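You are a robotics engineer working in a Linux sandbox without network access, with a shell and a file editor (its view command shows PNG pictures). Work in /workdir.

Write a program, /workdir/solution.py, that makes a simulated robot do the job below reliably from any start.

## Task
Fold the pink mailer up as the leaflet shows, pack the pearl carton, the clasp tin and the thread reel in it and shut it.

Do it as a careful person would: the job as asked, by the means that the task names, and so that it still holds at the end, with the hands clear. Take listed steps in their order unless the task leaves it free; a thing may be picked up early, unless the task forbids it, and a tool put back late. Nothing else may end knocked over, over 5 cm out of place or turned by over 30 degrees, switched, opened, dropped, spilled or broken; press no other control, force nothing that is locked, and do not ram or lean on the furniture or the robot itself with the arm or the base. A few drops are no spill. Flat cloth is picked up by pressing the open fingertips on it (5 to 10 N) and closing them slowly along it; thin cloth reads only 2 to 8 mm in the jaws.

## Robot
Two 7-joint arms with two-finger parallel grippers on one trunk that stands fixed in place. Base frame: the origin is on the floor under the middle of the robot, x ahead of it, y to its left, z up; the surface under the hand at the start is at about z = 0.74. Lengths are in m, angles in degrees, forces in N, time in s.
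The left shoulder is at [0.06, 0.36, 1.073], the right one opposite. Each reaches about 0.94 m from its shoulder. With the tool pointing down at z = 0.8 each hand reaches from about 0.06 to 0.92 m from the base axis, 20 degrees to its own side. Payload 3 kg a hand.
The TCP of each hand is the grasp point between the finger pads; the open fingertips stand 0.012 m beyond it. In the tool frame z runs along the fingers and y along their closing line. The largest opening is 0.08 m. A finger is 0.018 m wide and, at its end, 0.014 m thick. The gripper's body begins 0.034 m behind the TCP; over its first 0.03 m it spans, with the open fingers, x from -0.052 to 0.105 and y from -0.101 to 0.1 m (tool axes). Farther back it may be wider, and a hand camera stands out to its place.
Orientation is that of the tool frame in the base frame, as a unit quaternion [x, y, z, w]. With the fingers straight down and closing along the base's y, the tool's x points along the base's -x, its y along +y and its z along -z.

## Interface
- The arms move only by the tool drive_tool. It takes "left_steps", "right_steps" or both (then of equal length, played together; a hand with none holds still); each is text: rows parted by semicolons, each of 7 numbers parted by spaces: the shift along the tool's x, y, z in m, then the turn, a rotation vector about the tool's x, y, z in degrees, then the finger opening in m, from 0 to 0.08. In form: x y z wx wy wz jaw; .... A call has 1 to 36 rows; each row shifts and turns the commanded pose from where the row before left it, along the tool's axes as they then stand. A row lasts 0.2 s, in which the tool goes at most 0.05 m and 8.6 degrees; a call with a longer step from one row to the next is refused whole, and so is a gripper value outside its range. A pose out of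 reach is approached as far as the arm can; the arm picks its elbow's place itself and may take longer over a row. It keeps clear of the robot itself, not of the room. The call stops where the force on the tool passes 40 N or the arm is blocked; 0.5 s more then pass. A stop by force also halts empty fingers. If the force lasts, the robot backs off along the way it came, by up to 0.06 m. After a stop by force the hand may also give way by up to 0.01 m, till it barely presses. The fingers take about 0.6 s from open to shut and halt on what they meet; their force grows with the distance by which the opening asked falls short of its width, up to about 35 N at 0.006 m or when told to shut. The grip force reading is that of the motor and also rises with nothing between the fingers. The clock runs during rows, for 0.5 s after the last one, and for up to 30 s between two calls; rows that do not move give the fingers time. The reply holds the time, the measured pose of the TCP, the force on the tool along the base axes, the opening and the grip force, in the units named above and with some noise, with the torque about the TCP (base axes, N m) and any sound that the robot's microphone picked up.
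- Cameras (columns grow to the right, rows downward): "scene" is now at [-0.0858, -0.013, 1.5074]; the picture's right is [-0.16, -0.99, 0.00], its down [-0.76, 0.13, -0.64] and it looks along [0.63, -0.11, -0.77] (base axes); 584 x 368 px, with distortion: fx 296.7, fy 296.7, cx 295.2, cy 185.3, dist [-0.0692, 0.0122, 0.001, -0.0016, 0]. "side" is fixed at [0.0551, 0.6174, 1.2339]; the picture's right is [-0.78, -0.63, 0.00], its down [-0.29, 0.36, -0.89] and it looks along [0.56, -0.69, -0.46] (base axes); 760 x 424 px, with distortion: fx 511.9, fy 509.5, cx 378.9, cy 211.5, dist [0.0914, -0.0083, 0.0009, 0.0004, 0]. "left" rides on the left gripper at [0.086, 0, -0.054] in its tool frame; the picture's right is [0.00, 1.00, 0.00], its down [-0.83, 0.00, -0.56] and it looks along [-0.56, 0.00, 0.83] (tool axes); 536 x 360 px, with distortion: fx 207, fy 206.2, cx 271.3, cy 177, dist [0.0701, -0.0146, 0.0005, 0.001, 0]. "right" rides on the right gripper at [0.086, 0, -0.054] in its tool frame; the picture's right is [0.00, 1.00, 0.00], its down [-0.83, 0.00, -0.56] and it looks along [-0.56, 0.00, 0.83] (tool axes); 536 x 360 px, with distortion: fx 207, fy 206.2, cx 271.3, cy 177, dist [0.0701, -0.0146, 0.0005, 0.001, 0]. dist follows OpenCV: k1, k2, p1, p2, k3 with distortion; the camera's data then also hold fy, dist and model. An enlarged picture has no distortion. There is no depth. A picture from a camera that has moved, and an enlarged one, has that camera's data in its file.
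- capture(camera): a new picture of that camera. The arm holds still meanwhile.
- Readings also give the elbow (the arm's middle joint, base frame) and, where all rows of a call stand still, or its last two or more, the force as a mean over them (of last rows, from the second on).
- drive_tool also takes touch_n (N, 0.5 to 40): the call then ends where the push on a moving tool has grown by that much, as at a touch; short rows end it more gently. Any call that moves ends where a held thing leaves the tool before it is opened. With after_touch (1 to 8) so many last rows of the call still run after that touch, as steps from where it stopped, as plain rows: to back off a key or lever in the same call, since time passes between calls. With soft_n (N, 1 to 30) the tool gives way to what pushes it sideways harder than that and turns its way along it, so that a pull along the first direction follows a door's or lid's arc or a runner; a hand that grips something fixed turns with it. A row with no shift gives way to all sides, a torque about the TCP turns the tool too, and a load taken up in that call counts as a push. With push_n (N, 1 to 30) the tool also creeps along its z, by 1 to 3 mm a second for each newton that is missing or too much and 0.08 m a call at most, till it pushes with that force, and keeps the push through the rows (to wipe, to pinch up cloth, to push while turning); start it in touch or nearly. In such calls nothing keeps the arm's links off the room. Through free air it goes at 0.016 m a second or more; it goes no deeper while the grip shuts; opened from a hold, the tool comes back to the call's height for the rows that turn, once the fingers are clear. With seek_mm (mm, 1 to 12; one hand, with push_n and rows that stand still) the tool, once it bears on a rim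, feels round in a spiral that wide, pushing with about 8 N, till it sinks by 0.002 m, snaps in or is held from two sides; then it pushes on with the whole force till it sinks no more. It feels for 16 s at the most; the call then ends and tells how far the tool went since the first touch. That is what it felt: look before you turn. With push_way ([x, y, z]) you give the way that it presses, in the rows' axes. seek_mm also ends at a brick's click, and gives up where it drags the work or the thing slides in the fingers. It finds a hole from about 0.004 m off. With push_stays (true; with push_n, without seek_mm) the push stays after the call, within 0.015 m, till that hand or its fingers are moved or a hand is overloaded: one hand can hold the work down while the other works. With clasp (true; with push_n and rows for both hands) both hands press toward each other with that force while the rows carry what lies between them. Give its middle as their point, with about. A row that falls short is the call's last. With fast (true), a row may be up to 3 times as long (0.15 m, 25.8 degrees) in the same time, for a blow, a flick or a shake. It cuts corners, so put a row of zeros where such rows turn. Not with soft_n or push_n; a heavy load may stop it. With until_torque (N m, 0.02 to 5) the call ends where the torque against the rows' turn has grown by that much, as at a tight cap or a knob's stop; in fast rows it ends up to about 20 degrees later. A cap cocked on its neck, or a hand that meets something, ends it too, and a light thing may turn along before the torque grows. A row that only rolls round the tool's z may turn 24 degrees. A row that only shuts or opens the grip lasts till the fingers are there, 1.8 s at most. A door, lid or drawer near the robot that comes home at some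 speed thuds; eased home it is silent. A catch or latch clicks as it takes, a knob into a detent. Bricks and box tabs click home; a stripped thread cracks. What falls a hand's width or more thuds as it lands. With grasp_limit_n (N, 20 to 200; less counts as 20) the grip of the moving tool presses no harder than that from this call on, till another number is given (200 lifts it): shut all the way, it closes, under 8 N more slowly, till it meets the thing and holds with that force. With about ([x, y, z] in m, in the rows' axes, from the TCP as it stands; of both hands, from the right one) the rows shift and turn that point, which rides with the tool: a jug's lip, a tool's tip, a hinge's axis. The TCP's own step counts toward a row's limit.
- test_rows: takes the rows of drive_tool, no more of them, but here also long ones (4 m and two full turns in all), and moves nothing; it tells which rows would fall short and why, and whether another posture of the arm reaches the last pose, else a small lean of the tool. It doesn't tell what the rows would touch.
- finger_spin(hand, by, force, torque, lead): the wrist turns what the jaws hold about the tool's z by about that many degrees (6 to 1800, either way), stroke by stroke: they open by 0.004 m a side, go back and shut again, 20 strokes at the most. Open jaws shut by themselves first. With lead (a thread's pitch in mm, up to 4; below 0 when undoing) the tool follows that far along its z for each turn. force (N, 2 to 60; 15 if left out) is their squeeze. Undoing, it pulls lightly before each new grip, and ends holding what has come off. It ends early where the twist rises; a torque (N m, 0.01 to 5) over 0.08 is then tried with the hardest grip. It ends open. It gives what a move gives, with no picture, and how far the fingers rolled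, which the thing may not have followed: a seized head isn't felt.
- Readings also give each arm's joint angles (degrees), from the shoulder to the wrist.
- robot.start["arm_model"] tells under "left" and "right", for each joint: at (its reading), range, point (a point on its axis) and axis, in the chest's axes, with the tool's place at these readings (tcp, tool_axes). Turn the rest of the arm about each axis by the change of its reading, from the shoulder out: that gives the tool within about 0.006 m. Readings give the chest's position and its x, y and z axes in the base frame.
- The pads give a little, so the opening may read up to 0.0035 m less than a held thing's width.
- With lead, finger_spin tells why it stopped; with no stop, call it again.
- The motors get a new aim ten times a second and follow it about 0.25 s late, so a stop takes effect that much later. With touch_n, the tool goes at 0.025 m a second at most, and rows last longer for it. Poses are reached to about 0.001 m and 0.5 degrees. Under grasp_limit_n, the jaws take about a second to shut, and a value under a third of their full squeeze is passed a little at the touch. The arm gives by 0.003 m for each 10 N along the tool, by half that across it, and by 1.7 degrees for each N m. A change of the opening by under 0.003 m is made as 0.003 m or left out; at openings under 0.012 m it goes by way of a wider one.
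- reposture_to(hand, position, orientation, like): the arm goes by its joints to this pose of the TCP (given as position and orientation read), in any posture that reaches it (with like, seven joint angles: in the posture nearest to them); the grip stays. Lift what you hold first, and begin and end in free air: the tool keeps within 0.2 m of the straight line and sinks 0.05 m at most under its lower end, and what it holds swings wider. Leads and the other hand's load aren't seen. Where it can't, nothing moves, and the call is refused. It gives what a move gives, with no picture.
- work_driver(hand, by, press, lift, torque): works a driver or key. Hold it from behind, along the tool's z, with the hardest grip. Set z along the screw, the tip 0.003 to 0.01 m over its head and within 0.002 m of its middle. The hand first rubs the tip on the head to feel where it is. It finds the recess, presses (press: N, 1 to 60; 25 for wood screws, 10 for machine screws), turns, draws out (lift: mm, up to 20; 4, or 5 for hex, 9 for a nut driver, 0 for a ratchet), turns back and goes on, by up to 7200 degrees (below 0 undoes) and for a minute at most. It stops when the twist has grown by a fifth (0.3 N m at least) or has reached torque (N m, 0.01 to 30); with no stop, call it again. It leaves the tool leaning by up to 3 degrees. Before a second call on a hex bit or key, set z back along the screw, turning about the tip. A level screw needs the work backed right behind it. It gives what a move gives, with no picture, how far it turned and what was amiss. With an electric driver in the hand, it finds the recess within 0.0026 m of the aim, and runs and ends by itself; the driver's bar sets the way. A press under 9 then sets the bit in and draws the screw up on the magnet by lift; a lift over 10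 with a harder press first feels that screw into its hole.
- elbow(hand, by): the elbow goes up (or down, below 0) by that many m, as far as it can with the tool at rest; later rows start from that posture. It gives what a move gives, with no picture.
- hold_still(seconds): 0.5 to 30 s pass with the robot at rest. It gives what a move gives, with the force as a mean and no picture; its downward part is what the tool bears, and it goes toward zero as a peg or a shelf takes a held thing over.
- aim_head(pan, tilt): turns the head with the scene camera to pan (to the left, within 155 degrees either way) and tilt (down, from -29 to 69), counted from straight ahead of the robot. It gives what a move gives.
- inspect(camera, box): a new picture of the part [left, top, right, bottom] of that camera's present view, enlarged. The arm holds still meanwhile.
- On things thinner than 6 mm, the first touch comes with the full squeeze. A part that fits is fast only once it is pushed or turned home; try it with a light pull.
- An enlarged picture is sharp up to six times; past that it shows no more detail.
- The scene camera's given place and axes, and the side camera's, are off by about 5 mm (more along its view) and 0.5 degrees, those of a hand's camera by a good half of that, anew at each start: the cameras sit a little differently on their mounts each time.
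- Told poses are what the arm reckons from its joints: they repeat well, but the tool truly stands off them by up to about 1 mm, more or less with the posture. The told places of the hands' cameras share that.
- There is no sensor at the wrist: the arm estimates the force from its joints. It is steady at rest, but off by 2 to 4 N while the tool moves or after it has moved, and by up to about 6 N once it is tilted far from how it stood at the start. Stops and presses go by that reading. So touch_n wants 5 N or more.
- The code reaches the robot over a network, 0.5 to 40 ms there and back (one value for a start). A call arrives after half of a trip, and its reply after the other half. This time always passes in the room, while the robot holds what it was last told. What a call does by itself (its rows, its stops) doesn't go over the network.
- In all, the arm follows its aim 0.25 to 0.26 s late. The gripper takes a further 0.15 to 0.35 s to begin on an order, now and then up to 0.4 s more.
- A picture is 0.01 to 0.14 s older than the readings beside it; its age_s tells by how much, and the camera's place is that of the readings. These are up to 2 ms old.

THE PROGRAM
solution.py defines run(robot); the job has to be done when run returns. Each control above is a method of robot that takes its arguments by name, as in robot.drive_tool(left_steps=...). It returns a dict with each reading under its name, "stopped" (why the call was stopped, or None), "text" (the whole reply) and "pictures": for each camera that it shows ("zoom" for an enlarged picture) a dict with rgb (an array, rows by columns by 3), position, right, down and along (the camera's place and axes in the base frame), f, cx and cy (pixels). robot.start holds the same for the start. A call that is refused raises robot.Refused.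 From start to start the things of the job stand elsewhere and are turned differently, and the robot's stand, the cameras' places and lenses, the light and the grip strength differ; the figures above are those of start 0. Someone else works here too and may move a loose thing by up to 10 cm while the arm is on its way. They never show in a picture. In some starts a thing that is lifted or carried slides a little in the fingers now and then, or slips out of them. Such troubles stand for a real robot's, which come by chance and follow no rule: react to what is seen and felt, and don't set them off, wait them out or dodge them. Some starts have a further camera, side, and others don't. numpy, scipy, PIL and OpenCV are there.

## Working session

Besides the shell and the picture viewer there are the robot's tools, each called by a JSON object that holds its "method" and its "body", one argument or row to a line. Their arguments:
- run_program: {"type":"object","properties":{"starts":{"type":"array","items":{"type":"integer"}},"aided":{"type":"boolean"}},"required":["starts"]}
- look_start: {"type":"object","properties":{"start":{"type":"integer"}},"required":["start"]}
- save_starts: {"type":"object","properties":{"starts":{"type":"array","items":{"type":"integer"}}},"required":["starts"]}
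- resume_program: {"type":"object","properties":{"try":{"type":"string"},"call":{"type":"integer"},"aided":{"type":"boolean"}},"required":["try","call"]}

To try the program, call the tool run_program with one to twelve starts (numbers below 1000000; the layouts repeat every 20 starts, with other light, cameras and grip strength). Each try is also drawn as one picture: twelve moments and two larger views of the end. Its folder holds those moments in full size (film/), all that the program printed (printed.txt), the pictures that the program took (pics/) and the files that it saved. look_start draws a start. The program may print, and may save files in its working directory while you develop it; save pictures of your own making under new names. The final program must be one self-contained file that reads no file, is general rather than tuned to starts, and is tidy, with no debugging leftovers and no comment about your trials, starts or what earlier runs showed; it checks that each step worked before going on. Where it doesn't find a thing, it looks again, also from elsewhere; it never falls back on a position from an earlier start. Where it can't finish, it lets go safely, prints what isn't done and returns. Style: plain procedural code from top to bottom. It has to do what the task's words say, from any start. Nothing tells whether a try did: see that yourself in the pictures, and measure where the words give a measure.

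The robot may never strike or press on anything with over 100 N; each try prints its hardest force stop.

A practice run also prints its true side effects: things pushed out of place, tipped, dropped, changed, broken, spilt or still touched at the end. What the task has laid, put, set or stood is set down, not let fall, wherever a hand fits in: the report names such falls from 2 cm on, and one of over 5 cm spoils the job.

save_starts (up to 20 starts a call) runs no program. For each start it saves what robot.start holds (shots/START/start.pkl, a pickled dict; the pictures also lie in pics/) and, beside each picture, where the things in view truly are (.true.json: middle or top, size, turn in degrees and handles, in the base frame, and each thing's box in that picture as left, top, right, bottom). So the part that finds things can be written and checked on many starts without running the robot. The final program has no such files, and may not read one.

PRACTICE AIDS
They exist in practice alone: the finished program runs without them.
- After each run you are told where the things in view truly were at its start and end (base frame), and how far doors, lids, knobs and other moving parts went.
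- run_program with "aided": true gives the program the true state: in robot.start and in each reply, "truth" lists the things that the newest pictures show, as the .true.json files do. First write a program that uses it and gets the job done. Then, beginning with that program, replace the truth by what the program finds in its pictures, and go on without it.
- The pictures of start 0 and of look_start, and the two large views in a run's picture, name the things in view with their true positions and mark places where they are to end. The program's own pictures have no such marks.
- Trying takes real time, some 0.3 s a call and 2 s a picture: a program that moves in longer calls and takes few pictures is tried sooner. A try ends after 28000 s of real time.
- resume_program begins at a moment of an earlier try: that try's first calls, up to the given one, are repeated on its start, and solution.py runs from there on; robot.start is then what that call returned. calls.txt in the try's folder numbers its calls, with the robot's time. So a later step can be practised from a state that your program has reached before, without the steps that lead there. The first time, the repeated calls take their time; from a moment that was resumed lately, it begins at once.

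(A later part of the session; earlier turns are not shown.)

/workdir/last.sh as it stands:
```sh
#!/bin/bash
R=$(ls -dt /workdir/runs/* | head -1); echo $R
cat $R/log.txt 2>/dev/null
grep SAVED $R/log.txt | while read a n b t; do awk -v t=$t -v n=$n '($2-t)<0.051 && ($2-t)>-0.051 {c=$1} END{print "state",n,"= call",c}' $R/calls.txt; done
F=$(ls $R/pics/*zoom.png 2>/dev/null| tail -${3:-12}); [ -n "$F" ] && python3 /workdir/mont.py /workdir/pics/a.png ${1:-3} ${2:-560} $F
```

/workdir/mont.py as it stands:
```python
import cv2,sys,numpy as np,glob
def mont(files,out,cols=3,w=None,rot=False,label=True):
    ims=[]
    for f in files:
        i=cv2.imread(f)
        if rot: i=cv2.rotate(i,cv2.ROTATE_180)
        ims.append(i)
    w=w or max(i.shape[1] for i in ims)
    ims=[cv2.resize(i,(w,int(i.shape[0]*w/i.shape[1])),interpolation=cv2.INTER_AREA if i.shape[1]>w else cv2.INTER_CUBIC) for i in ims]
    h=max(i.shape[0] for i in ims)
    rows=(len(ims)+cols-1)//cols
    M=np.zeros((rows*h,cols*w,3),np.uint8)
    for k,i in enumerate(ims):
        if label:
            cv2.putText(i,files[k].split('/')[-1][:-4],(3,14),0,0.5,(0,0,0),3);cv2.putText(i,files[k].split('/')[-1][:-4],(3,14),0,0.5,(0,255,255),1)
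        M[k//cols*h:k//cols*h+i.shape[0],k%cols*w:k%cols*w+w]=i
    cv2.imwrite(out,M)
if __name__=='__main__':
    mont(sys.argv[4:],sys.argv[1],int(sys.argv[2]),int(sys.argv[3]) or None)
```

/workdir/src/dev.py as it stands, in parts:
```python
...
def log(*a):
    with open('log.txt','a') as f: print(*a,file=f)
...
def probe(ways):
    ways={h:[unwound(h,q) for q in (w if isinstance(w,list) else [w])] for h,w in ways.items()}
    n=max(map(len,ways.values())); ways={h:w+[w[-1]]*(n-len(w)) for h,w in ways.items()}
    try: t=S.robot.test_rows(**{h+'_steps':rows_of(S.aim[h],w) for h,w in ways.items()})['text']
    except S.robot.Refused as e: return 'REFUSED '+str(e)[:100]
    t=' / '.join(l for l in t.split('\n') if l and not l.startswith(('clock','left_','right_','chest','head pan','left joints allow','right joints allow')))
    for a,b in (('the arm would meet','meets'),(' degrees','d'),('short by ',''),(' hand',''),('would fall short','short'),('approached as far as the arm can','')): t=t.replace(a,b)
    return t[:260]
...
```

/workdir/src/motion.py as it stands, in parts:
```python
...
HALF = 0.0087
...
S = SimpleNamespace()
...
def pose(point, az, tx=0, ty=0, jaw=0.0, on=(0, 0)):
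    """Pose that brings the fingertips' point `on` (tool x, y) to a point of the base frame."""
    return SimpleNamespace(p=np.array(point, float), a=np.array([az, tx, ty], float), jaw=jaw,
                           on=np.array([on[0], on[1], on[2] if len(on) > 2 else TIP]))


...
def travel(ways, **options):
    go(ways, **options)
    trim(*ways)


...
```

```bash
cd /workdir && ./last.sh 2 700 | cut -c1-300
```

```text
/workdir/runs/041_start0
drag     l[-165.7 -35.3 2.2] F[-1 1 3] r[84.7 -121.1 2.0] F[1 1 7] M(-93 -114 2 y0 t0) 
drag     l[-69.7 84.4 2.1] F[-4 -4 6] r[174.5 -16.9 1.9] F[-0 2 7] M(-5 -5 2 y-3 t0) 
[  0.4   0.2 -89. ]
SAVED placed clock 16.9
PROBE right short: row 1 (row 1: meets the robot's body; 0.02 m and 0.0d; no clear posture reaches the last pose from here; it does with the tool turned by [-10.0, 10.0, -5.0]d about the base axes) [100.  52. -17. 102. 149. -30. -65.]
TROUBLE right hand out of reach, approached as far as the arm can: row 5 (row 5: the arm would meet the robot's body; short by 0.012 m and 0.0 degrees) ['job:336', 'raise_front_wall:321', 'go:236']
abort    l[40.1 19.7 2.7] F[-8 -6 19] g40.3 r[49.9 -137.8 10.9] F[-1 0 1] M(0 0 1 y0 t0) right hand out of reach, approached as far as the arm can: row 5 (row 5: the arm would meet the robot's body; short by 0.012 m and 0.0 degrees)
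state placed = call 10
```

```bash
cd /workdir && ls && cat src/motion.py
```

```text
__pycache__
exp
last.sh
lib.py
mk.sh
mont.py
parts.py
pics
runs
shots
solution.py
src
start0
tl.py
topview.py
tv.py
import numpy as np
import cv2
from types import SimpleNamespace
from scipy.spatial.transform import Rotation as Rot

TABLE = 0.74
CARD = 0.003
TIP = 0.012
HALF = 0.0087
HANDS = ('left', 'right')
SHOULDER = {'left': np.array([0.06, 0.36]), 'right': np.array([0.06, -0.36])}
MIDDLE_HEADING = {'left': -240, 'right': -90}
S = SimpleNamespace()


class Trouble(Exception):
    pass


def sd(a):
    return np.sin(np.radians(a))


def cd(a):
    return np.cos(np.radians(a))


def wrap(a):
    return (a + 180) % 360 - 180


def spin(yaw):
    return Rot.from_euler('z', yaw, degrees=True)


def to_base(p):
    """Mailer frame (origin under the base's middle, x to the right wall, y to the lid) to base frame."""
    return np.array([S.box[0], S.box[1], TABLE]) + spin(S.box[2]).apply(p)


def to_box(p):
    return spin(-S.box[2]).apply(np.asarray(p) - [S.box[0], S.box[1], TABLE])


def turn_of(angles):
    """Tool turn from the heading of its camera side, its lean to that side and its lean to its +y side."""
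    az, tx, ty = angles
    return Rot.from_euler('ZYX', [az, tx, 180 + ty], degrees=True)


def angles_of(turn, near):
    az, tx, ty = turn.as_euler('ZYX', degrees=True)
    return np.array([near + wrap(az - near), tx, wrap(ty - 180)])


def pose(point, az, tx=0, ty=0, jaw=0.0, on=(0, 0)):
    """Pose that brings the fingertips' point `on` (tool x, y) to a point of the base frame."""
    return SimpleNamespace(p=np.array(point, float), a=np.array([az, tx, ty], float), jaw=jaw,
                           on=np.array([on[0], on[1], on[2] if len(on) > 2 else TIP]))


def at(point, az, tx=0, ty=0, jaw=0.0, on=(0, 0)):
    """The same, with point and heading in the mailer's frame."""
    return pose(to_base(point), az + S.box[2], tx, ty, jaw, on)


def tcp_of(q):
    turn = turn_of(q.a)
    return q.p - turn.apply(q.on), turn


def measured(hand):
    return np.array(S.now[hand + '_position']), Rot.from_quat(S.now[hand + '_orientation'])


def felt(hand):
    """Where the point of the last pose truly stands, in the base frame."""
    p, turn = measured(hand)
    return p + turn.apply(S.aim[hand].on)


def gap(hand):
    return S.now[hand + '_finger_gap']


def resync(hand):
    p, turn = measured(hand)
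    old = S.aim[hand]
    S.aim[hand] = pose(p + turn.apply(old.on), *angles_of(turn, old.a[0]), old.jaw, old.on)


def shifted(hand, by=(0, 0, 0), jaw=None):
    """The hand's present pose, shifted in the mailer's frame."""
    q = S.aim[hand]
    return pose(q.p + spin(S.box[2]).apply(by), *q.a, q.jaw if jaw is None else jaw, q.on)


def seen_from(q, on):
    return pose(q.p + turn_of(q.a).apply(on - q.on), *q.a, q.jaw, on)


def unwound(hand, q):
    """The same pose, with its heading counted so that this arm's wrist can turn to it."""
    middle = MIDDLE_HEADING[hand]
    return pose(q.p, middle + wrap(q.a[0] - middle), *q.a[1:], q.jaw, q.on)


def between(a, b, f):
    return pose(a.p + (b.p - a.p) * f, *(a.a + (b.a - a.a) * f), a.jaw + (b.jaw - a.jaw) * f, b.on)


def rows_of(a, poses):
    rows = []
    p, turn = tcp_of(a)
    for q in poses:
        p2, turn2 = tcp_of(q)
        step = [*turn.inv().apply(p2 - p), *(turn.inv() * turn2).as_rotvec(degrees=True), np.clip(q.jaw, 0, 0.08)]
        rows.append(' '.join('%.6f' % v for v in step))
        p, turn = p2, turn2
    return ';'.join(rows)


def go(ways, v=0.03, w=7, rest=0, **options):
    """Drive one or both hands through their lists of poses; v (m) and w (degrees) are the most per row."""
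    ways = {h: way if isinstance(way, list) else [way] for h, way in ways.items()}
    last = {h: S.aim[h] for h in ways}
    plan = {h: [] for h in ways}
    for i in range(max(map(len, ways.values()))):
        goal = {h: unwound(h, way[min(i, len(way) - 1)]) for h, way in ways.items()}
        last = {h: seen_from(last[h], goal[h].on) for h in ways}
        n = max(max(np.linalg.norm(goal[h].p - last[h].p) / v, np.abs(goal[h].a - last[h].a).sum() / w) for h in ways)
        n = int(n + 0.999) or 1
        for h in ways:
            plan[h] += [between(last[h], goal[h], k / n) for k in range(1, n + 1)]
        last = goal
    for h in ways:
        plan[h] += [last[h]] * rest
    for k in range(0, len(plan[h]), 36):
        steps = {h + '_steps': rows_of(S.aim[h], plan[h][k:k + 36]) for h in ways}
        S.now = S.robot.drive_tool(**steps, **options)
        for h in ways:
            S.aim[h] = plan[h][k:k + 36][-1]
        short = [line for line in S.now['text'].split('\n') if 'out of reach' in line]
        short += ['the %s hand fell short' % h for h in ways if np.linalg.norm(felt(h) - S.aim[h].p) > 0.011]
        if S.now['stopped'] or short:
            for h in ways:
                resync(h)
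            raise Trouble(S.now['stopped'] or short[0])


def trim(*hands):
    """In free air, draw the reckoned pose toward the measured one, so that small errors don't add up."""
    for hand in hands:
        S.aim[hand].p += 0.5 * (felt(hand) - S.aim[hand].p)


def travel(ways, **options):
    go(ways, **options)
    trim(*ways)


def begin(robot):
    S.robot, S.now = robot, robot.start
    S.box = np.array([0.5, 0.2, -90.0])
    S.aim = {h: pose((0, 0, 0), -180, jaw=gap(h)) for h in HANDS}
    for h in HANDS:
        resync(h)
```

```bash
cd /workdir && cat src/place.py src/fold.py src/dev.py exp/g0.py exp/g1.py mk.sh last.sh
```

```text
PIVOT = np.array([0, 0.045, 0])
DRAG_SPOTS = np.array([(x, y, 0) for x, y in (
    (0, 0), (0, -0.08), (0, 0.08), (0, 0.14), (0, 0.2), (-0.06, 0), (0.06, 0), (-0.12, 0), (0.12, 0), (-0.18, 0), (0.18, 0),
    (-0.07, -0.085), (0.07, -0.085), (-0.07, 0.085), (0.07, 0.085), (-0.06, 0.18), (0.06, 0.18))])


def spots_at(pivot, yaw):
    return np.array([*pivot, TABLE]) + spin(yaw).apply(DRAG_SPOTS - PIVOT)


def drag_stroke(pivot, yaw):
    """Slide the flat blank under two fingertip corners, till its pivot point and heading are as given."""
    start = to_base(PIVOT)[:2]
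    steps = np.linspace(0, 1, 6)
    path = np.array([spots_at(start + f * (pivot - start), S.box[2] + f * (yaw - S.box[2])) for f in steps])
    risk = {}
    for h in HANDS:
        reach = np.linalg.norm(path[:, :, :2] - SHOULDER[h], axis=2)
        risk[h] = np.max([0.36 - reach, reach - 0.76, S.edge + 0.04 - path[:, :, 0], 0 * reach], axis=(0, 1))
    apart = (path[:, :, None, 1] - path[:, None, :, 1]).min(axis=0)
    score = np.minimum(apart, 0.24) - 10 * (risk['left'][:, None] + risk['right'][None, :])
    spot = dict(zip(HANDS, np.unravel_index(score.argmax(), score.shape)))
    side = {'left': 1, 'right': -1}
    corner = lambda h, k, z: pose(path[k, spot[h]] + [0, 0, z], 90 * side[h], 14, 14 * side[h], 0, (HALF, 0.012 * side[h]))
    travel({h: corner(h, 0, 0.06) for h in HANDS}, v=0.045, w=8)
    go({h: corner(h, 0, 0.007) for h in HANDS}, v=0.012)
    go({h: corner(h, 0, 0) for h in HANDS}, v=0.003)
    go({h: [corner(h, k, 0) for k in range(1, len(steps))] for h in HANDS}, v=0.018)
    status('drag')
    unpress(*HANDS, by=0.06)


def place_blank(pivot, yaw):
    for stroke in range(10):
        find_blank()
        shift, turn = pivot - to_base(PIVOT)[:2], wrap(yaw - S.box[2])
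        if np.linalg.norm(shift) < 0.015 and abs(turn) < 4:
            return
        if np.linalg.norm(shift) > 0.04:
            turn = 0
        turn /= np.ceil(abs(turn) / 50 + 1e-6)
        drag_stroke(pivot, S.box[2] + turn)
    raise Trouble('the blank could not be slid into place')

WALL = 0.063


def press(hand, x, y, az, tx=0, ty=0, jaw=0.0, on=(0, 0), over=0.004):
    """Come down on the flat card and press it to the table."""
    travel({hand: at((x, y, 0.03), az, tx, ty, jaw, on)})
    go({hand: at((x, y, 0.007), az, tx, ty, jaw, on)}, v=0.008)
    go({hand: at((x, y, CARD - over), az, tx, ty, jaw, on)}, v=0.003)


def unpress(*hands, by=0.03):
    go({h: [shifted(h, (0, 0, 0.008)), shifted(h, (0, 0, by))] for h in hands}, v=0.012)


def feel_table(hand):
    """Touch the table under the hand and tell at what height it is felt."""
    low = shifted(hand)
    low.p[2] = TABLE - 0.002
    go({hand: low}, v=0.002, rest=1)
    return felt(hand)[2] - TABLE


def outer_face(r, angle):
    """How far out from its crease and how high a point of a raised panel's outer face stands."""
    return r * cd(angle) + CARD / 2 * sd(angle), r * sd(angle) + CARD / 2 * (1 - cd(angle))


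def raise_front_wall():
    """The wall hangs over the table's edge: a slanted finger takes it from below and bends it well past upright."""
    x = 0.05
    finger = lambda out, z, up=0: at((x, -0.054 - out, z), -90, 28, on=(-HALF, 0, TIP - up))
    arc = lambda a: finger(*outer_face(0.05, a)) if a > 62 else finger(*outer_face(WALL - 0.002, a), 0.013)
    holder = dict(az=90, tx=25, jaw=0.04, on=(HALF, 0))
    travel({'right': finger(WALL + 0.02, 0.06), 'left': at((x - 0.01, 0.02, 0.06), **holder)})
    press('left', x - 0.01, 0.02, over=0.006, **holder)
    go({'right': [finger(WALL + 0.02, 0, 0.013), finger(WALL + 0.004, 0, 0.013)]}, v=0.015)
    status('in')
    for A in ((0, 10, 20), (30, 40, 50, 60), range(70, 131, 10)):
        go({'right': [arc(a) for a in A]}, v=0.006)
        status('a%d' % A[-1])
    shot('side', (0, -0.05, 0.05), 0.25)
    go({'right': [arc(a) for a in range(120, 69, -10)] + [finger(0.04, 0.05), finger(0.05, 0.1)]}, v=0.012)
    unpress('left', by=0.08)
    status('done')

import pickle, traceback
np.set_printoptions(precision=1, suppress=True, linewidth=200)
def log(*a):
    with open('log.txt','a') as f: print(*a,file=f)
def truth():
    t=S.now.get('truth',[])
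    return {x['name']:x for x in (t['things'] if isinstance(t,dict) else t)}
SEEN={}
def part(n): return truth().get('pink mailer '+n)
def ang(n):
    t=part(n); return t['now'] if t else float('nan')
def true_box():
    m=truth()['pink mailer']; yaw=m['yaw']
    return np.array([m['centre'][0],m['centre'][1],yaw],float)
def angs():
    T=truth(); o=[]
    for n,t in T.items():
        if 'moves' in t and abs(t['now'])>1.5: o.append(''.join(w[0] for w in n.split()[2:]).upper()+'=%.0f'%t['now'])
    m=T.get('pink mailer')
    if m: o.append('M(%.0f %.0f %.0f y%.0f t%s)'%(*to_box(m['centre'])*1000,wrap(m['yaw']-S.box[2]),m['tilt']))
    return ' '.join(sorted(o))
def status(tag='',hands='lr'):
    s='%-8s'%tag
    for h in HANDS:
        if h[0] in hands:
            s+=' %s[%.1f %.1f %.1f] F[%.0f %.0f %.0f]'%(h[0],*to_box(felt(h))*1000,*spin(-S.box[2]).apply(S.now[h+'_contact_force']))
            if gap(h)>0.0005: s+=' g%.1f'%(gap(h)*1000)
    ex=[l for l in S.now['text'].split('\n') if l and not l.startswith(('clock','left_','right_','chest','head pan','left joints allow','right joints allow','stopped in','stops so far'))]
    log(s,angs(),' / '.join(ex)[:200])
def proj(cam,P):
    d=np.atleast_2d(P)-cam['position']; z=d@cam['along']; x=d@cam['right']/z; y=d@cam['down']/z
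    if 'dist' in cam:
        k1,k2,p1,p2,k3=cam['dist']; r2=x*x+y*y; f=1+r2*(k1+r2*(k2+r2*k3))
        x,y=x*f+2*p1*x*y+p2*(r2+2*x*x),y*f+p1*(r2+2*y*y)+2*p2*x*y
    return np.c_[cam['f']*x+cam['cx'],cam.get('fy',cam['f'])*y+cam['cy']]
CAM={}
def shot(cam,p=None,r=0.2):
    if p is None or cam not in CAM or cam in HANDS:
        r_=S.robot.capture(camera=cam); CAM[cam]=r_['pictures'][cam]; S.now=dict(S.now,truth=r_.get('truth',[]))
        if p is None: return CAM[cam]
    c=CAM[cam]; P=to_base(p); u=proj(c,P)[0]; s=c['f']*r/((P-c['position'])@c['along']); h,w=c['rgb'].shape[:2]
    box=[int(max(0,u[0]-s)),int(max(0,u[1]-s*h/w)),int(min(w,u[0]+s)),int(min(h,u[1]+s*h/w))]
    r_=S.robot.inspect(camera=cam,box=box); return r_['pictures']['zoom']
def save(name):
    pickle.dump((S.aim,S.box,{k:{a:b for a,b in v.items()} for k,v in CAM.items()},{k:v for k,v in S.__dict__.items() if k not in('robot','now','aim','box')}),open('state_%s.pkl'%name,'wb')); log('SAVED',name,'clock',S.now['clock'])
def load(path):
    S.aim,S.box,c,o=pickle.load(open('/workdir/runs/'+path,'rb')); CAM.update(c); S.__dict__.update(o)
def run(robot):
    begin(robot)
    for k in ('scene','side'):
        if k in robot.start.get('pictures',{}): CAM[k]=robot.start['pictures'][k]
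    try: job()
    except Trouble as e:
        log('TROUBLE',str(e)[:220],[f.name+':%d'%f.lineno for f in traceback.extract_tb(e.__traceback__)][1:-1]); status('abort'); shot('side',(0,0,0.05),0.3); shot('scene',(0,0,0.05),0.3)
    except Exception:
        log(traceback.format_exc()[-600:])
import re
def probe(ways):
    ways={h:[unwound(h,q) for q in (w if isinstance(w,list) else [w])] for h,w in ways.items()}
    n=max(map(len,ways.values())); ways={h:w+[w[-1]]*(n-len(w)) for h,w in ways.items()}
    try: t=S.robot.test_rows(**{h+'_steps':rows_of(S.aim[h],w) for h,w in ways.items()})['text']
    except S.robot.Refused as e: return 'REFUSED '+str(e)[:100]
    t=' / '.join(l for l in t.split('\n') if l and not l.startswith(('clock','left_','right_','chest','head pan','left joints allow','right joints allow')))
    for a,b in (('the arm would meet','meets'),(' degrees','d'),('short by ',''),(' hand',''),('would fall short','short'),('approached as far as the arm can','')): t=t.replace(a,b)
    return t[:260]
_go=go
def go(ways,*a,**k):
    try: _go(ways,*a,**k)
    except Trouble as e:
        if 'fell short' in str(e) or 'out of reach' in str(e):
            log('PROBE',probe({h:(w[-1] if isinstance(w,list) else w) for h,w in ways.items()}),*[np.round(S.now[h+'_joint angles']) for h in ways])
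        raise
def find_blank():
    if 'pink mailer' not in truth(): shot('scene')
    S.box=true_box()
def job():
    S.edge=0.295
    place_blank(np.array([S.edge+0.085+0.045,0.16]),-90); log(S.box); save('placed')
    raise_front_wall(); save('front')
#!/bin/bash
cat /workdir/src/motion.py /workdir/src/dev.py "$@" > /workdir/solution.py; python3 -m py_compile /workdir/solution.py
#!/bin/bash
R=$(ls -dt /workdir/runs/* | head -1); echo $R
cat $R/log.txt 2>/dev/null
grep SAVED $R/log.txt | while read a n b t; do awk -v t=$t -v n=$n '($2-t)<0.051 && ($2-t)>-0.051 {c=$1} END{print "state",n,"= call",c}' $R/calls.txt; done
F=$(ls $R/pics/*zoom.png 2>/dev/null| tail -${3:-12}); [ -n "$F" ] && python3 /workdir/mont.py /workdir/pics/a.png ${1:-3} ${2:-560} $F
```

View /workdir/start0/pics/000_scene.png

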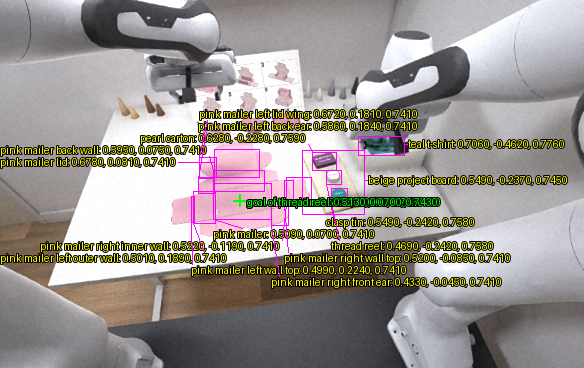

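```bash
cd /workdir && ls runs | tail -5; ls runs/041_start0 runs/041_start0/pics runs/041_start0/film; cat runs/041_start0/log.txt; ls pics | head -50; cat shots/0/pics/000_scene.true.json | head -150
```

```text
037_start0
038_start0
039_start0
040_start0
041_start0
runs/041_start0:
calls.txt
film
film.png
log.txt
pics
printed.txt
solution.py
state_placed.pkl

runs/041_start0/film:
00_0s.png
01_0s.png
02_5s.png
03_5s.png
04_10s.png
05_10s.png
06_17s.png
07_17s.png
08_23s.png
09_23s.png
10_26s.png
11_26s.png

runs/041_start0/pics:
000_left.json
000_left.png
000_right.json
000_right.png
000_scene.json
000_scene.png
000_side.json
000_side.png
021_zoom.json
021_zoom.png
022_zoom.json
022_zoom.png
drag     l[-165.7 -35.3 2.2] F[-1 1 3] r[84.7 -121.1 2.0] F[1 1 7] M(-93 -114 2 y0 t0) 
drag     l[-69.7 84.4 2.1] F[-4 -4 6] r[174.5 -16.9 1.9] F[-0 2 7] M(-5 -5 2 y-3 t0) 
[  0.4   0.2 -89. ]
SAVED placed clock 16.9
PROBE right short: row 1 (row 1: meets the robot's body; 0.02 m and 0.0d; no clear posture reaches the last pose from here; it does with the tool turned by [-10.0, 10.0, -5.0]d about the base axes) [100.  52. -17. 102. 149. -30. -65.]
TROUBLE right hand out of reach, approached as far as the arm can: row 5 (row 5: the arm would meet the robot's body; short by 0.012 m and 0.0 degrees) ['job:336', 'raise_front_wall:321', 'go:236']
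abort    l[40.1 19.7 2.7] F[-8 -6 19] g40.3 r[49.9 -137.8 10.9] F[-1 0 1] M(0 0 1 y0 t0) right hand out of reach, approached as far as the arm can: row 5 (row 5: the arm would meet the robot's body; short by 0.012 m and 0.0 degrees)
a.png
b.png
m1.png
m2.png
{"time_s": 0.0, "things": [{"name": "pink mailer", "centre": [0.509, 0.07, 0.741], "size": [0.176, 0.108, 0.003], "yaw": -86.0, "tilt": 0, "foot_top_z": [0.74, 0.743], "box": [213, 183, 271, 219]}, {"name": "pearl carton", "centre": [0.628, -0.228, 0.759], "size": [0.075, 0.05, 0.018], "yaw": -80.0, "tilt": 0, "foot_top_z": [0.75, 0.768], "box": [312, 152, 336, 170]}, {"name": "pink mailer inside", "top": [0.513, 0.07, 0.743], "size": [0.132, 0.081], "yaw": -86.0}, {"name": "clasp tin", "centre": [0.549, -0.242, 0.758], "size": [0.049, 0.049, 0.017], "yaw": -84.0, "tilt": 0, "foot_top_z": [0.75, 0.767], "box": [326, 170, 341, 184]}, {"name": "thread reel", "centre": [0.469, -0.242, 0.758], "size": [0.048, 0.048, 0.017], "yaw": -84.0, "tilt": 0, "foot_top_z": [0.75, 0.767], "box": [331, 188, 347, 203]}, {"name": "beige project board", "centre": [0.549, -0.237, 0.745], "size": [0.13, 0.26, 0.01], "yaw": -84.0, "tilt": 0, "foot_top_z": [0.74, 0.75], "box": [302, 150, 364, 214]}, {"name": "pink mailer right inner wall", "centre": [0.522, -0.119, 0.741], "handles": [[0.524, -0.142, 0.741]], "moves": "turns", "axis": [-1.0, -0.07, 0.0], "pivot": [0.52, -0.088, 0.741], "now": 0.0, "shut_open": [90.0, 0.0], "box": [286, 177, 311, 204]}, {"name": "pink mailer back wall", "centre": [0.595, 0.075, 0.741], "moves": "turns", "axis": [0.07, -1.0, 0.0], "pivot": [0.563, 0.073, 0.741], "now": -0.0, "shut_open": [90.0, 0.0], "box": [213, 170, 264, 191]}, {"name": "pink mailer left back ear", "centre": [0.586, 0.184, 0.741], "handles":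 [[0.581, 0.202, 0.741]], "moves": "turns", "axis": [1.0, 0.07, 0.0], "pivot": [0.59, 0.16, 0.741], "now": 0.0, "shut_open": [90.0, 0.0], "box": [198, 178, 214, 193]}, {"name": "pink mailer right wall top", "centre": [0.52, -0.085, 0.741], "moves": "turns", "axis": [-1.0, -0.07, 0.0], "pivot": [0.52, -0.081, 0.741], "now": 0.0, "shut_open": [90.0, 0.0], "box": [284, 180, 293, 205]}, {"name": "pink mailer left lid wing", "centre": [0.672, 0.181, 0.741], "handles": [[0.681, 0.205, 0.741]], "moves": "turns", "axis": [1.0, 0.07, 0.0], "pivot": [0.672, 0.158, 0.741], "now": 0.0, "shut_open": [90.0, 0.0], "box": [199, 157, 216, 177]}, {"name": "pink mailer left outer wall", "centre": [0.501, 0.189, 0.741], "moves": "turns", "axis": [1.0, 0.07, 0.0], "pivot": [0.503, 0.158, 0.741], "now": -0.0, "shut_open": [90.0, 0.0], "box": [193, 191, 215, 223]}, {"name": "pink mailer lid", "centre": [0.678, 0.081, 0.741], "moves": "turns", "axis": [0.07, -1.0, 0.0], "pivot": [0.626, 0.078, 0.741], "now": -0.0, "shut_open": [90.0, 0.0], "box": [214, 149, 259, 177]}, {"name": "teal t-shirt", "centre": [0.706, -0.462, 0.776], "corners": [[0.606, -0.532, 0.747], [0.655, -0.563, 0.748], [0.824, -0.414, 0.752], [0.75, -0.363, 0.746]], "top_z": 0.855, "own_corners": [[0.71, -0.541, 0.745], [0.702, -0.469, 0.745], [0.804, -0.412, 0.745], [0.629, -0.516, 0.745]], "lies_open": 0.2, "neck": [0.729, -0.378, 0.749], "box": [358, 136, 404, 155]}, {"name": "pink mailer left wall top", "centre": [0.499, 0.224, 0.741], "moves": "turns", "axis": [1.0, 0.07, 0.0], "pivot": [0.499, 0.221, 0.741], "now": 0.0, "shut_open": [90.0, 0.0], "box": [191, 196, 194, 222]}, {"name": "pink mailer right front ear", "centre": [0.433, -0.045, 0.741], "handles": [[0.438, -0.062, 0.741]], "moves": "turns", "axis": [-1.0, -0.07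, 0.0], "pivot": [0.429, -0.021, 0.741], "now": -0.0, "shut_open": [90.0, 0.0], "box": [271, 206, 288, 225]}]}
```

View /workdir/runs/041_start0/film.png

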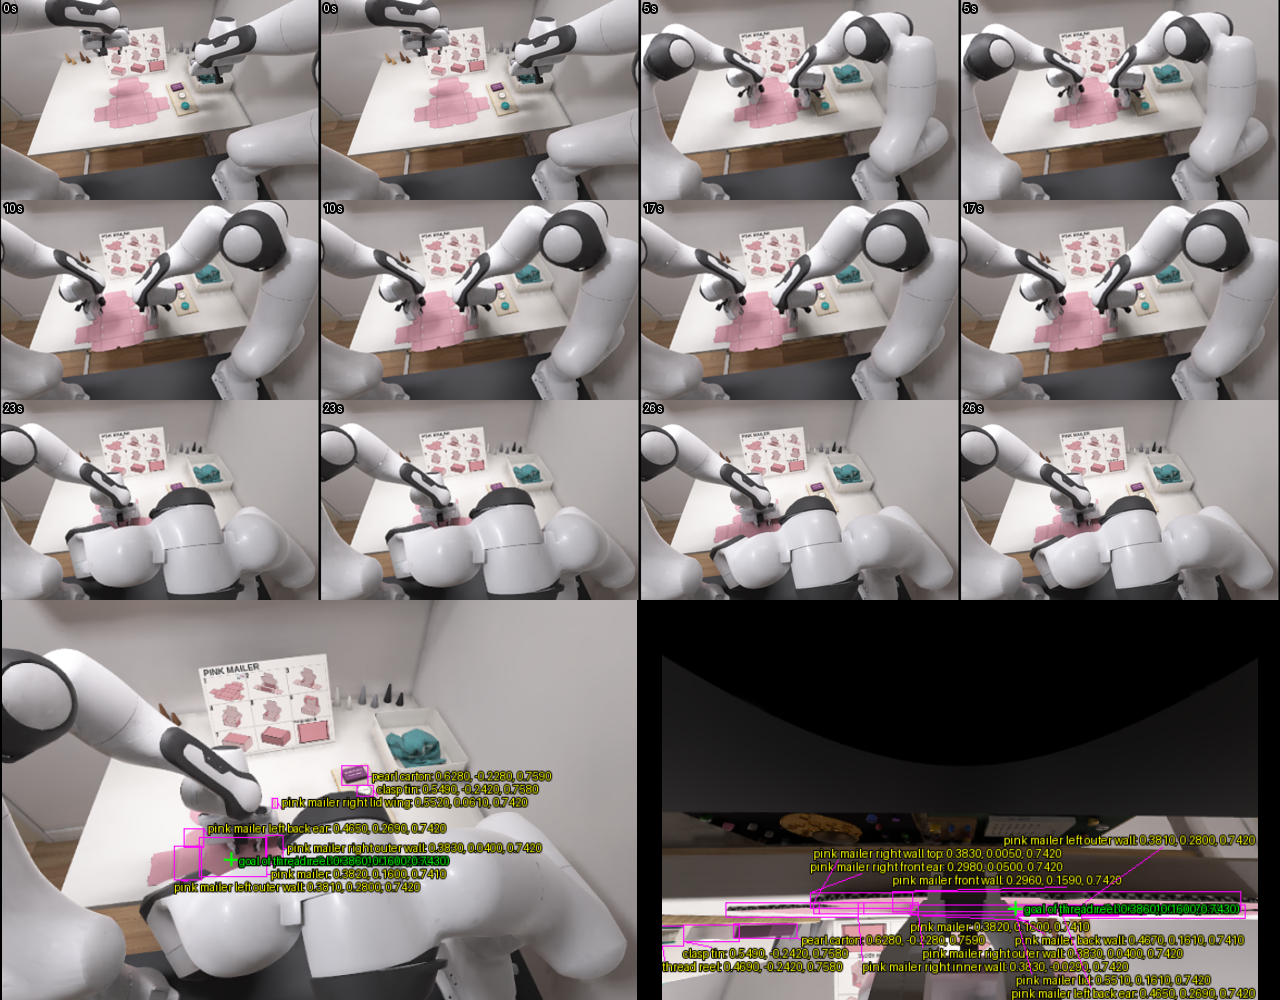

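```bash
cd /workdir && ls runs/002_start0/pics runs/001* 2>/dev/null | head -50; cat tv.py; cat mont.py
```

```text
runs/002_start0/pics:
000_left.json
000_left.png
000_right.json
000_right.png
000_scene.json
000_scene.png
000_side.json
000_side.png
003_zoom.json
003_zoom.png
004_zoom.json
004_zoom.png
005_zoom.json
005_zoom.png
006_zoom.json
006_zoom.png
007_zoom.json
007_zoom.png
008_zoom.json
008_zoom.png
009_zoom.json
009_zoom.png
010_zoom.json
010_zoom.png
011_zoom.json
011_zoom.png
012_zoom.json
012_zoom.png
015_left.json
015_left.png
016_zoom.json
016_zoom.png
017_zoom.json
017_zoom.png
018_zoom.json
018_zoom.png
019_zoom.json
019_zoom.png
020_zoom.json
020_zoom.png
022_left.json
022_left.png
023_zoom.json
023_zoom.png
import numpy as np,cv2,pickle
def proj(cam,P):
    d=np.asarray(P)-cam['position']; z=d@cam['along']; x=d@cam['right']/z; y=d@cam['down']/z
    if 'dist' in cam:
        k1,k2,p1,p2,k3=cam['dist']; r2=x*x+y*y; f=1+r2*(k1+r2*(k2+r2*k3))
        x,y=x*f+2*p1*x*y+p2*(r2+2*x*x),y*f+p1*(r2+2*y*y)+2*p2*x*y
    return np.stack([cam['f']*x+cam['cx'],cam.get('fy',cam['f'])*y+cam['cy']],-1)
def top(cam,x0=0.1,x1=0.95,y0=-0.5,y1=0.7,r=0.003,z=0.74):
    X,Y=np.meshgrid(np.arange(x1,x0,-r),np.arange(y1,y0,-r),indexing='ij')
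    u=proj(cam,np.stack([X,Y,0*X+z],-1)).astype('f4')
    return cv2.remap(cam['rgb'],u[...,0],u[...,1],cv2.INTER_LINEAR)
if __name__=='__main__':
    ims=[]
    for k in range(20):
        c=pickle.load(open(f'shots/{k}/start.pkl','rb'))['pictures']['scene']
        im=top(c)[...,::-1].copy()
        for X in (0.2,0.3,0.4,0.5,0.6,0.7,0.8): cv2.line(im,(0,int((0.95-X)/0.003)),(12,int((0.95-X)/0.003)),(0,0,255),1)
        cv2.line(im,(0,int(0.65/0.003)),(400,int(0.65/0.003)),(0,0,255),1)
        cv2.line(im,(int(0.7/0.003),0),(int(0.7/0.003),300),(255,0,0),1)
        cv2.putText(im,str(k),(20,20),0,0.7,(0,0,255),2); ims.append(im)
    cv2.imwrite('pics/a.png',np.vstack([np.hstack(ims[i:i+5]) for i in range(0,20,5)]))
import cv2,sys,numpy as np,glob
def mont(files,out,cols=3,w=None,rot=False,label=True):
    ims=[]
    for f in files:
        i=cv2.imread(f)
        if rot: i=cv2.rotate(i,cv2.ROTATE_180)
        ims.append(i)
    w=w or max(i.shape[1] for i in ims)
    ims=[cv2.resize(i,(w,int(i.shape[0]*w/i.shape[1])),interpolation=cv2.INTER_AREA if i.shape[1]>w else cv2.INTER_CUBIC) for i in ims]
    h=max(i.shape[0] for i in ims)
    rows=(len(ims)+cols-1)//cols
    M=np.zeros((rows*h,cols*w,3),np.uint8)
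    for k,i in enumerate(ims):
        if label:
            cv2.putText(i,files[k].split('/')[-1][:-4],(3,14),0,0.5,(0,0,0),3);cv2.putText(i,files[k].split('/')[-1][:-4],(3,14),0,0.5,(0,255,255),1)
        M[k//cols*h:k//cols*h+i.shape[0],k%cols*w:k%cols*w+w]=i
    cv2.imwrite(out,M)
if __name__=='__main__':
    mont(sys.argv[4:],sys.argv[1],int(sys.argv[2]),int(sys.argv[3]) or None)
```

```bash
cd /workdir && python3 mont.py pics/a.png 3 500 runs/002_start0/pics/00[4-9]_zoom.png runs/002_start0/pics/01[0-2]_zoom.png
```

```text
(no output)
```

View /workdir/pics/a.png

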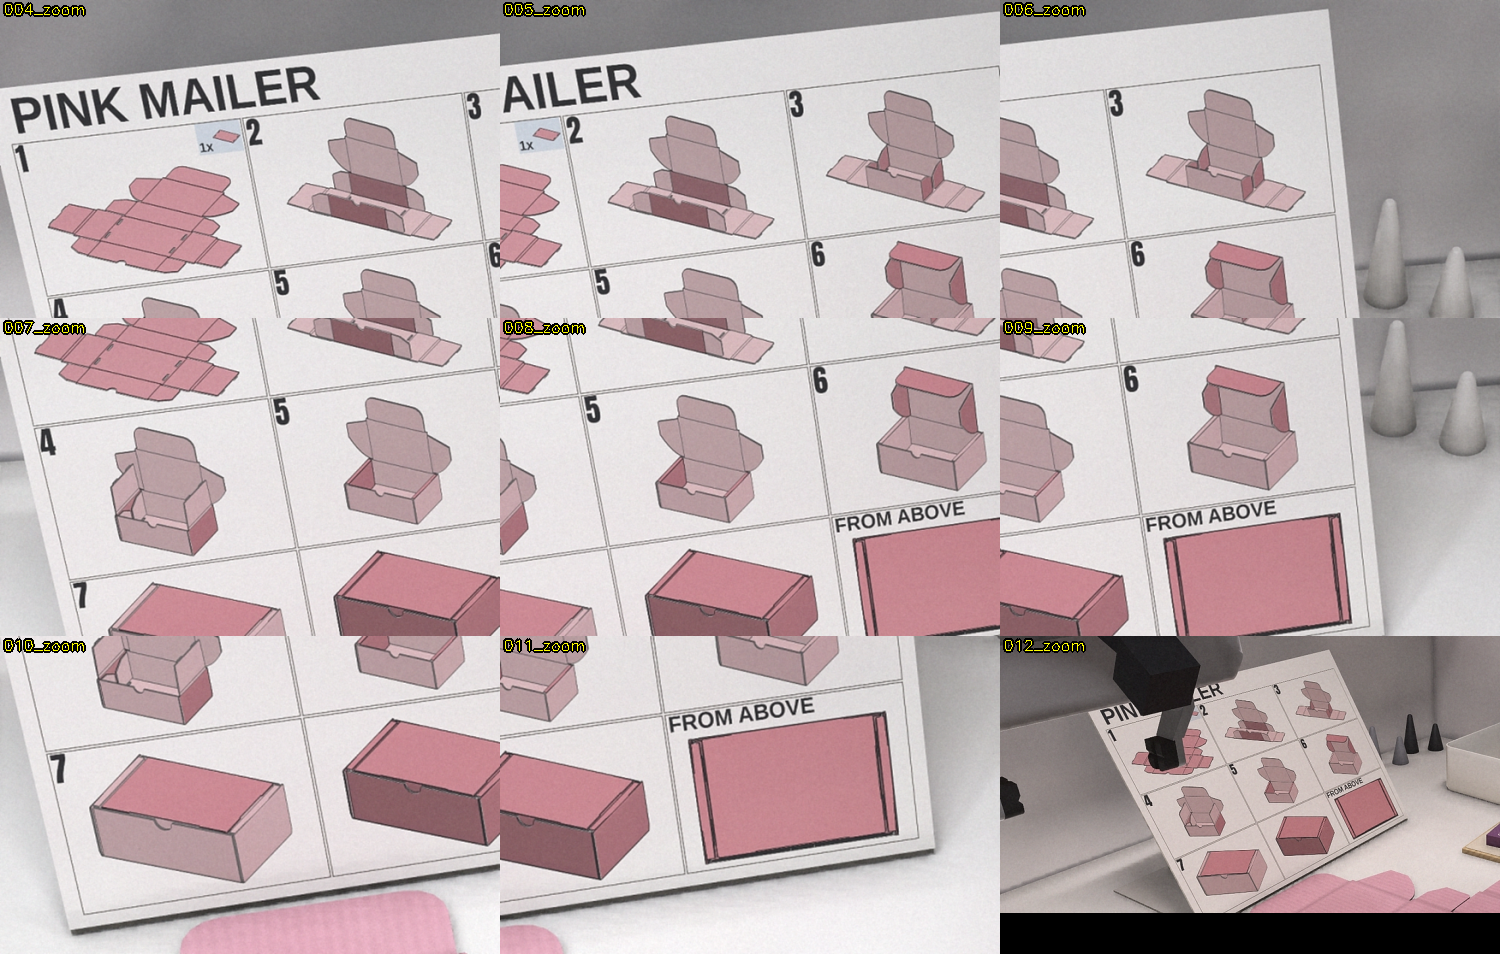

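```bash
cd /workdir && cat > exp/h1.py <<'E'
def job():
    travel({'left':pose((0.55,0.4,0.95),-180,jaw=0),'right':pose((0.36,0.0,0.85),-180,jaw=0)},v=0.045,w=8)
    log(np.round(S.now['right_joint angles']),S.now['right_elbow'])
    for az in (-180,-150):
      for t in (0,10,20,30):
        s='az%d t%d '%(az,t)
        for Y in (-0.05,0.0,0.05,0.1,0.15,0.2,0.3):
            lo,hi=0.14,0.38
            for k in range(4):
                X=(lo+hi)/2
                r=probe({'right':pose((X,Y,0.728),az,t,on=(-HALF,0))})
                if 'short' in r: lo=X; why=r
                else: hi=X
            s+=' Y%.2f:%.3f%s'%(Y,hi,'b' if 'body' in why else 'j' if 'joint' in why else '?')
        log(s)
    log(why); log(probe({'right':pose((0.4,0,0.8),-180)}))
E
./mk.sh exp/h1.py
```

```text
(no output)
```

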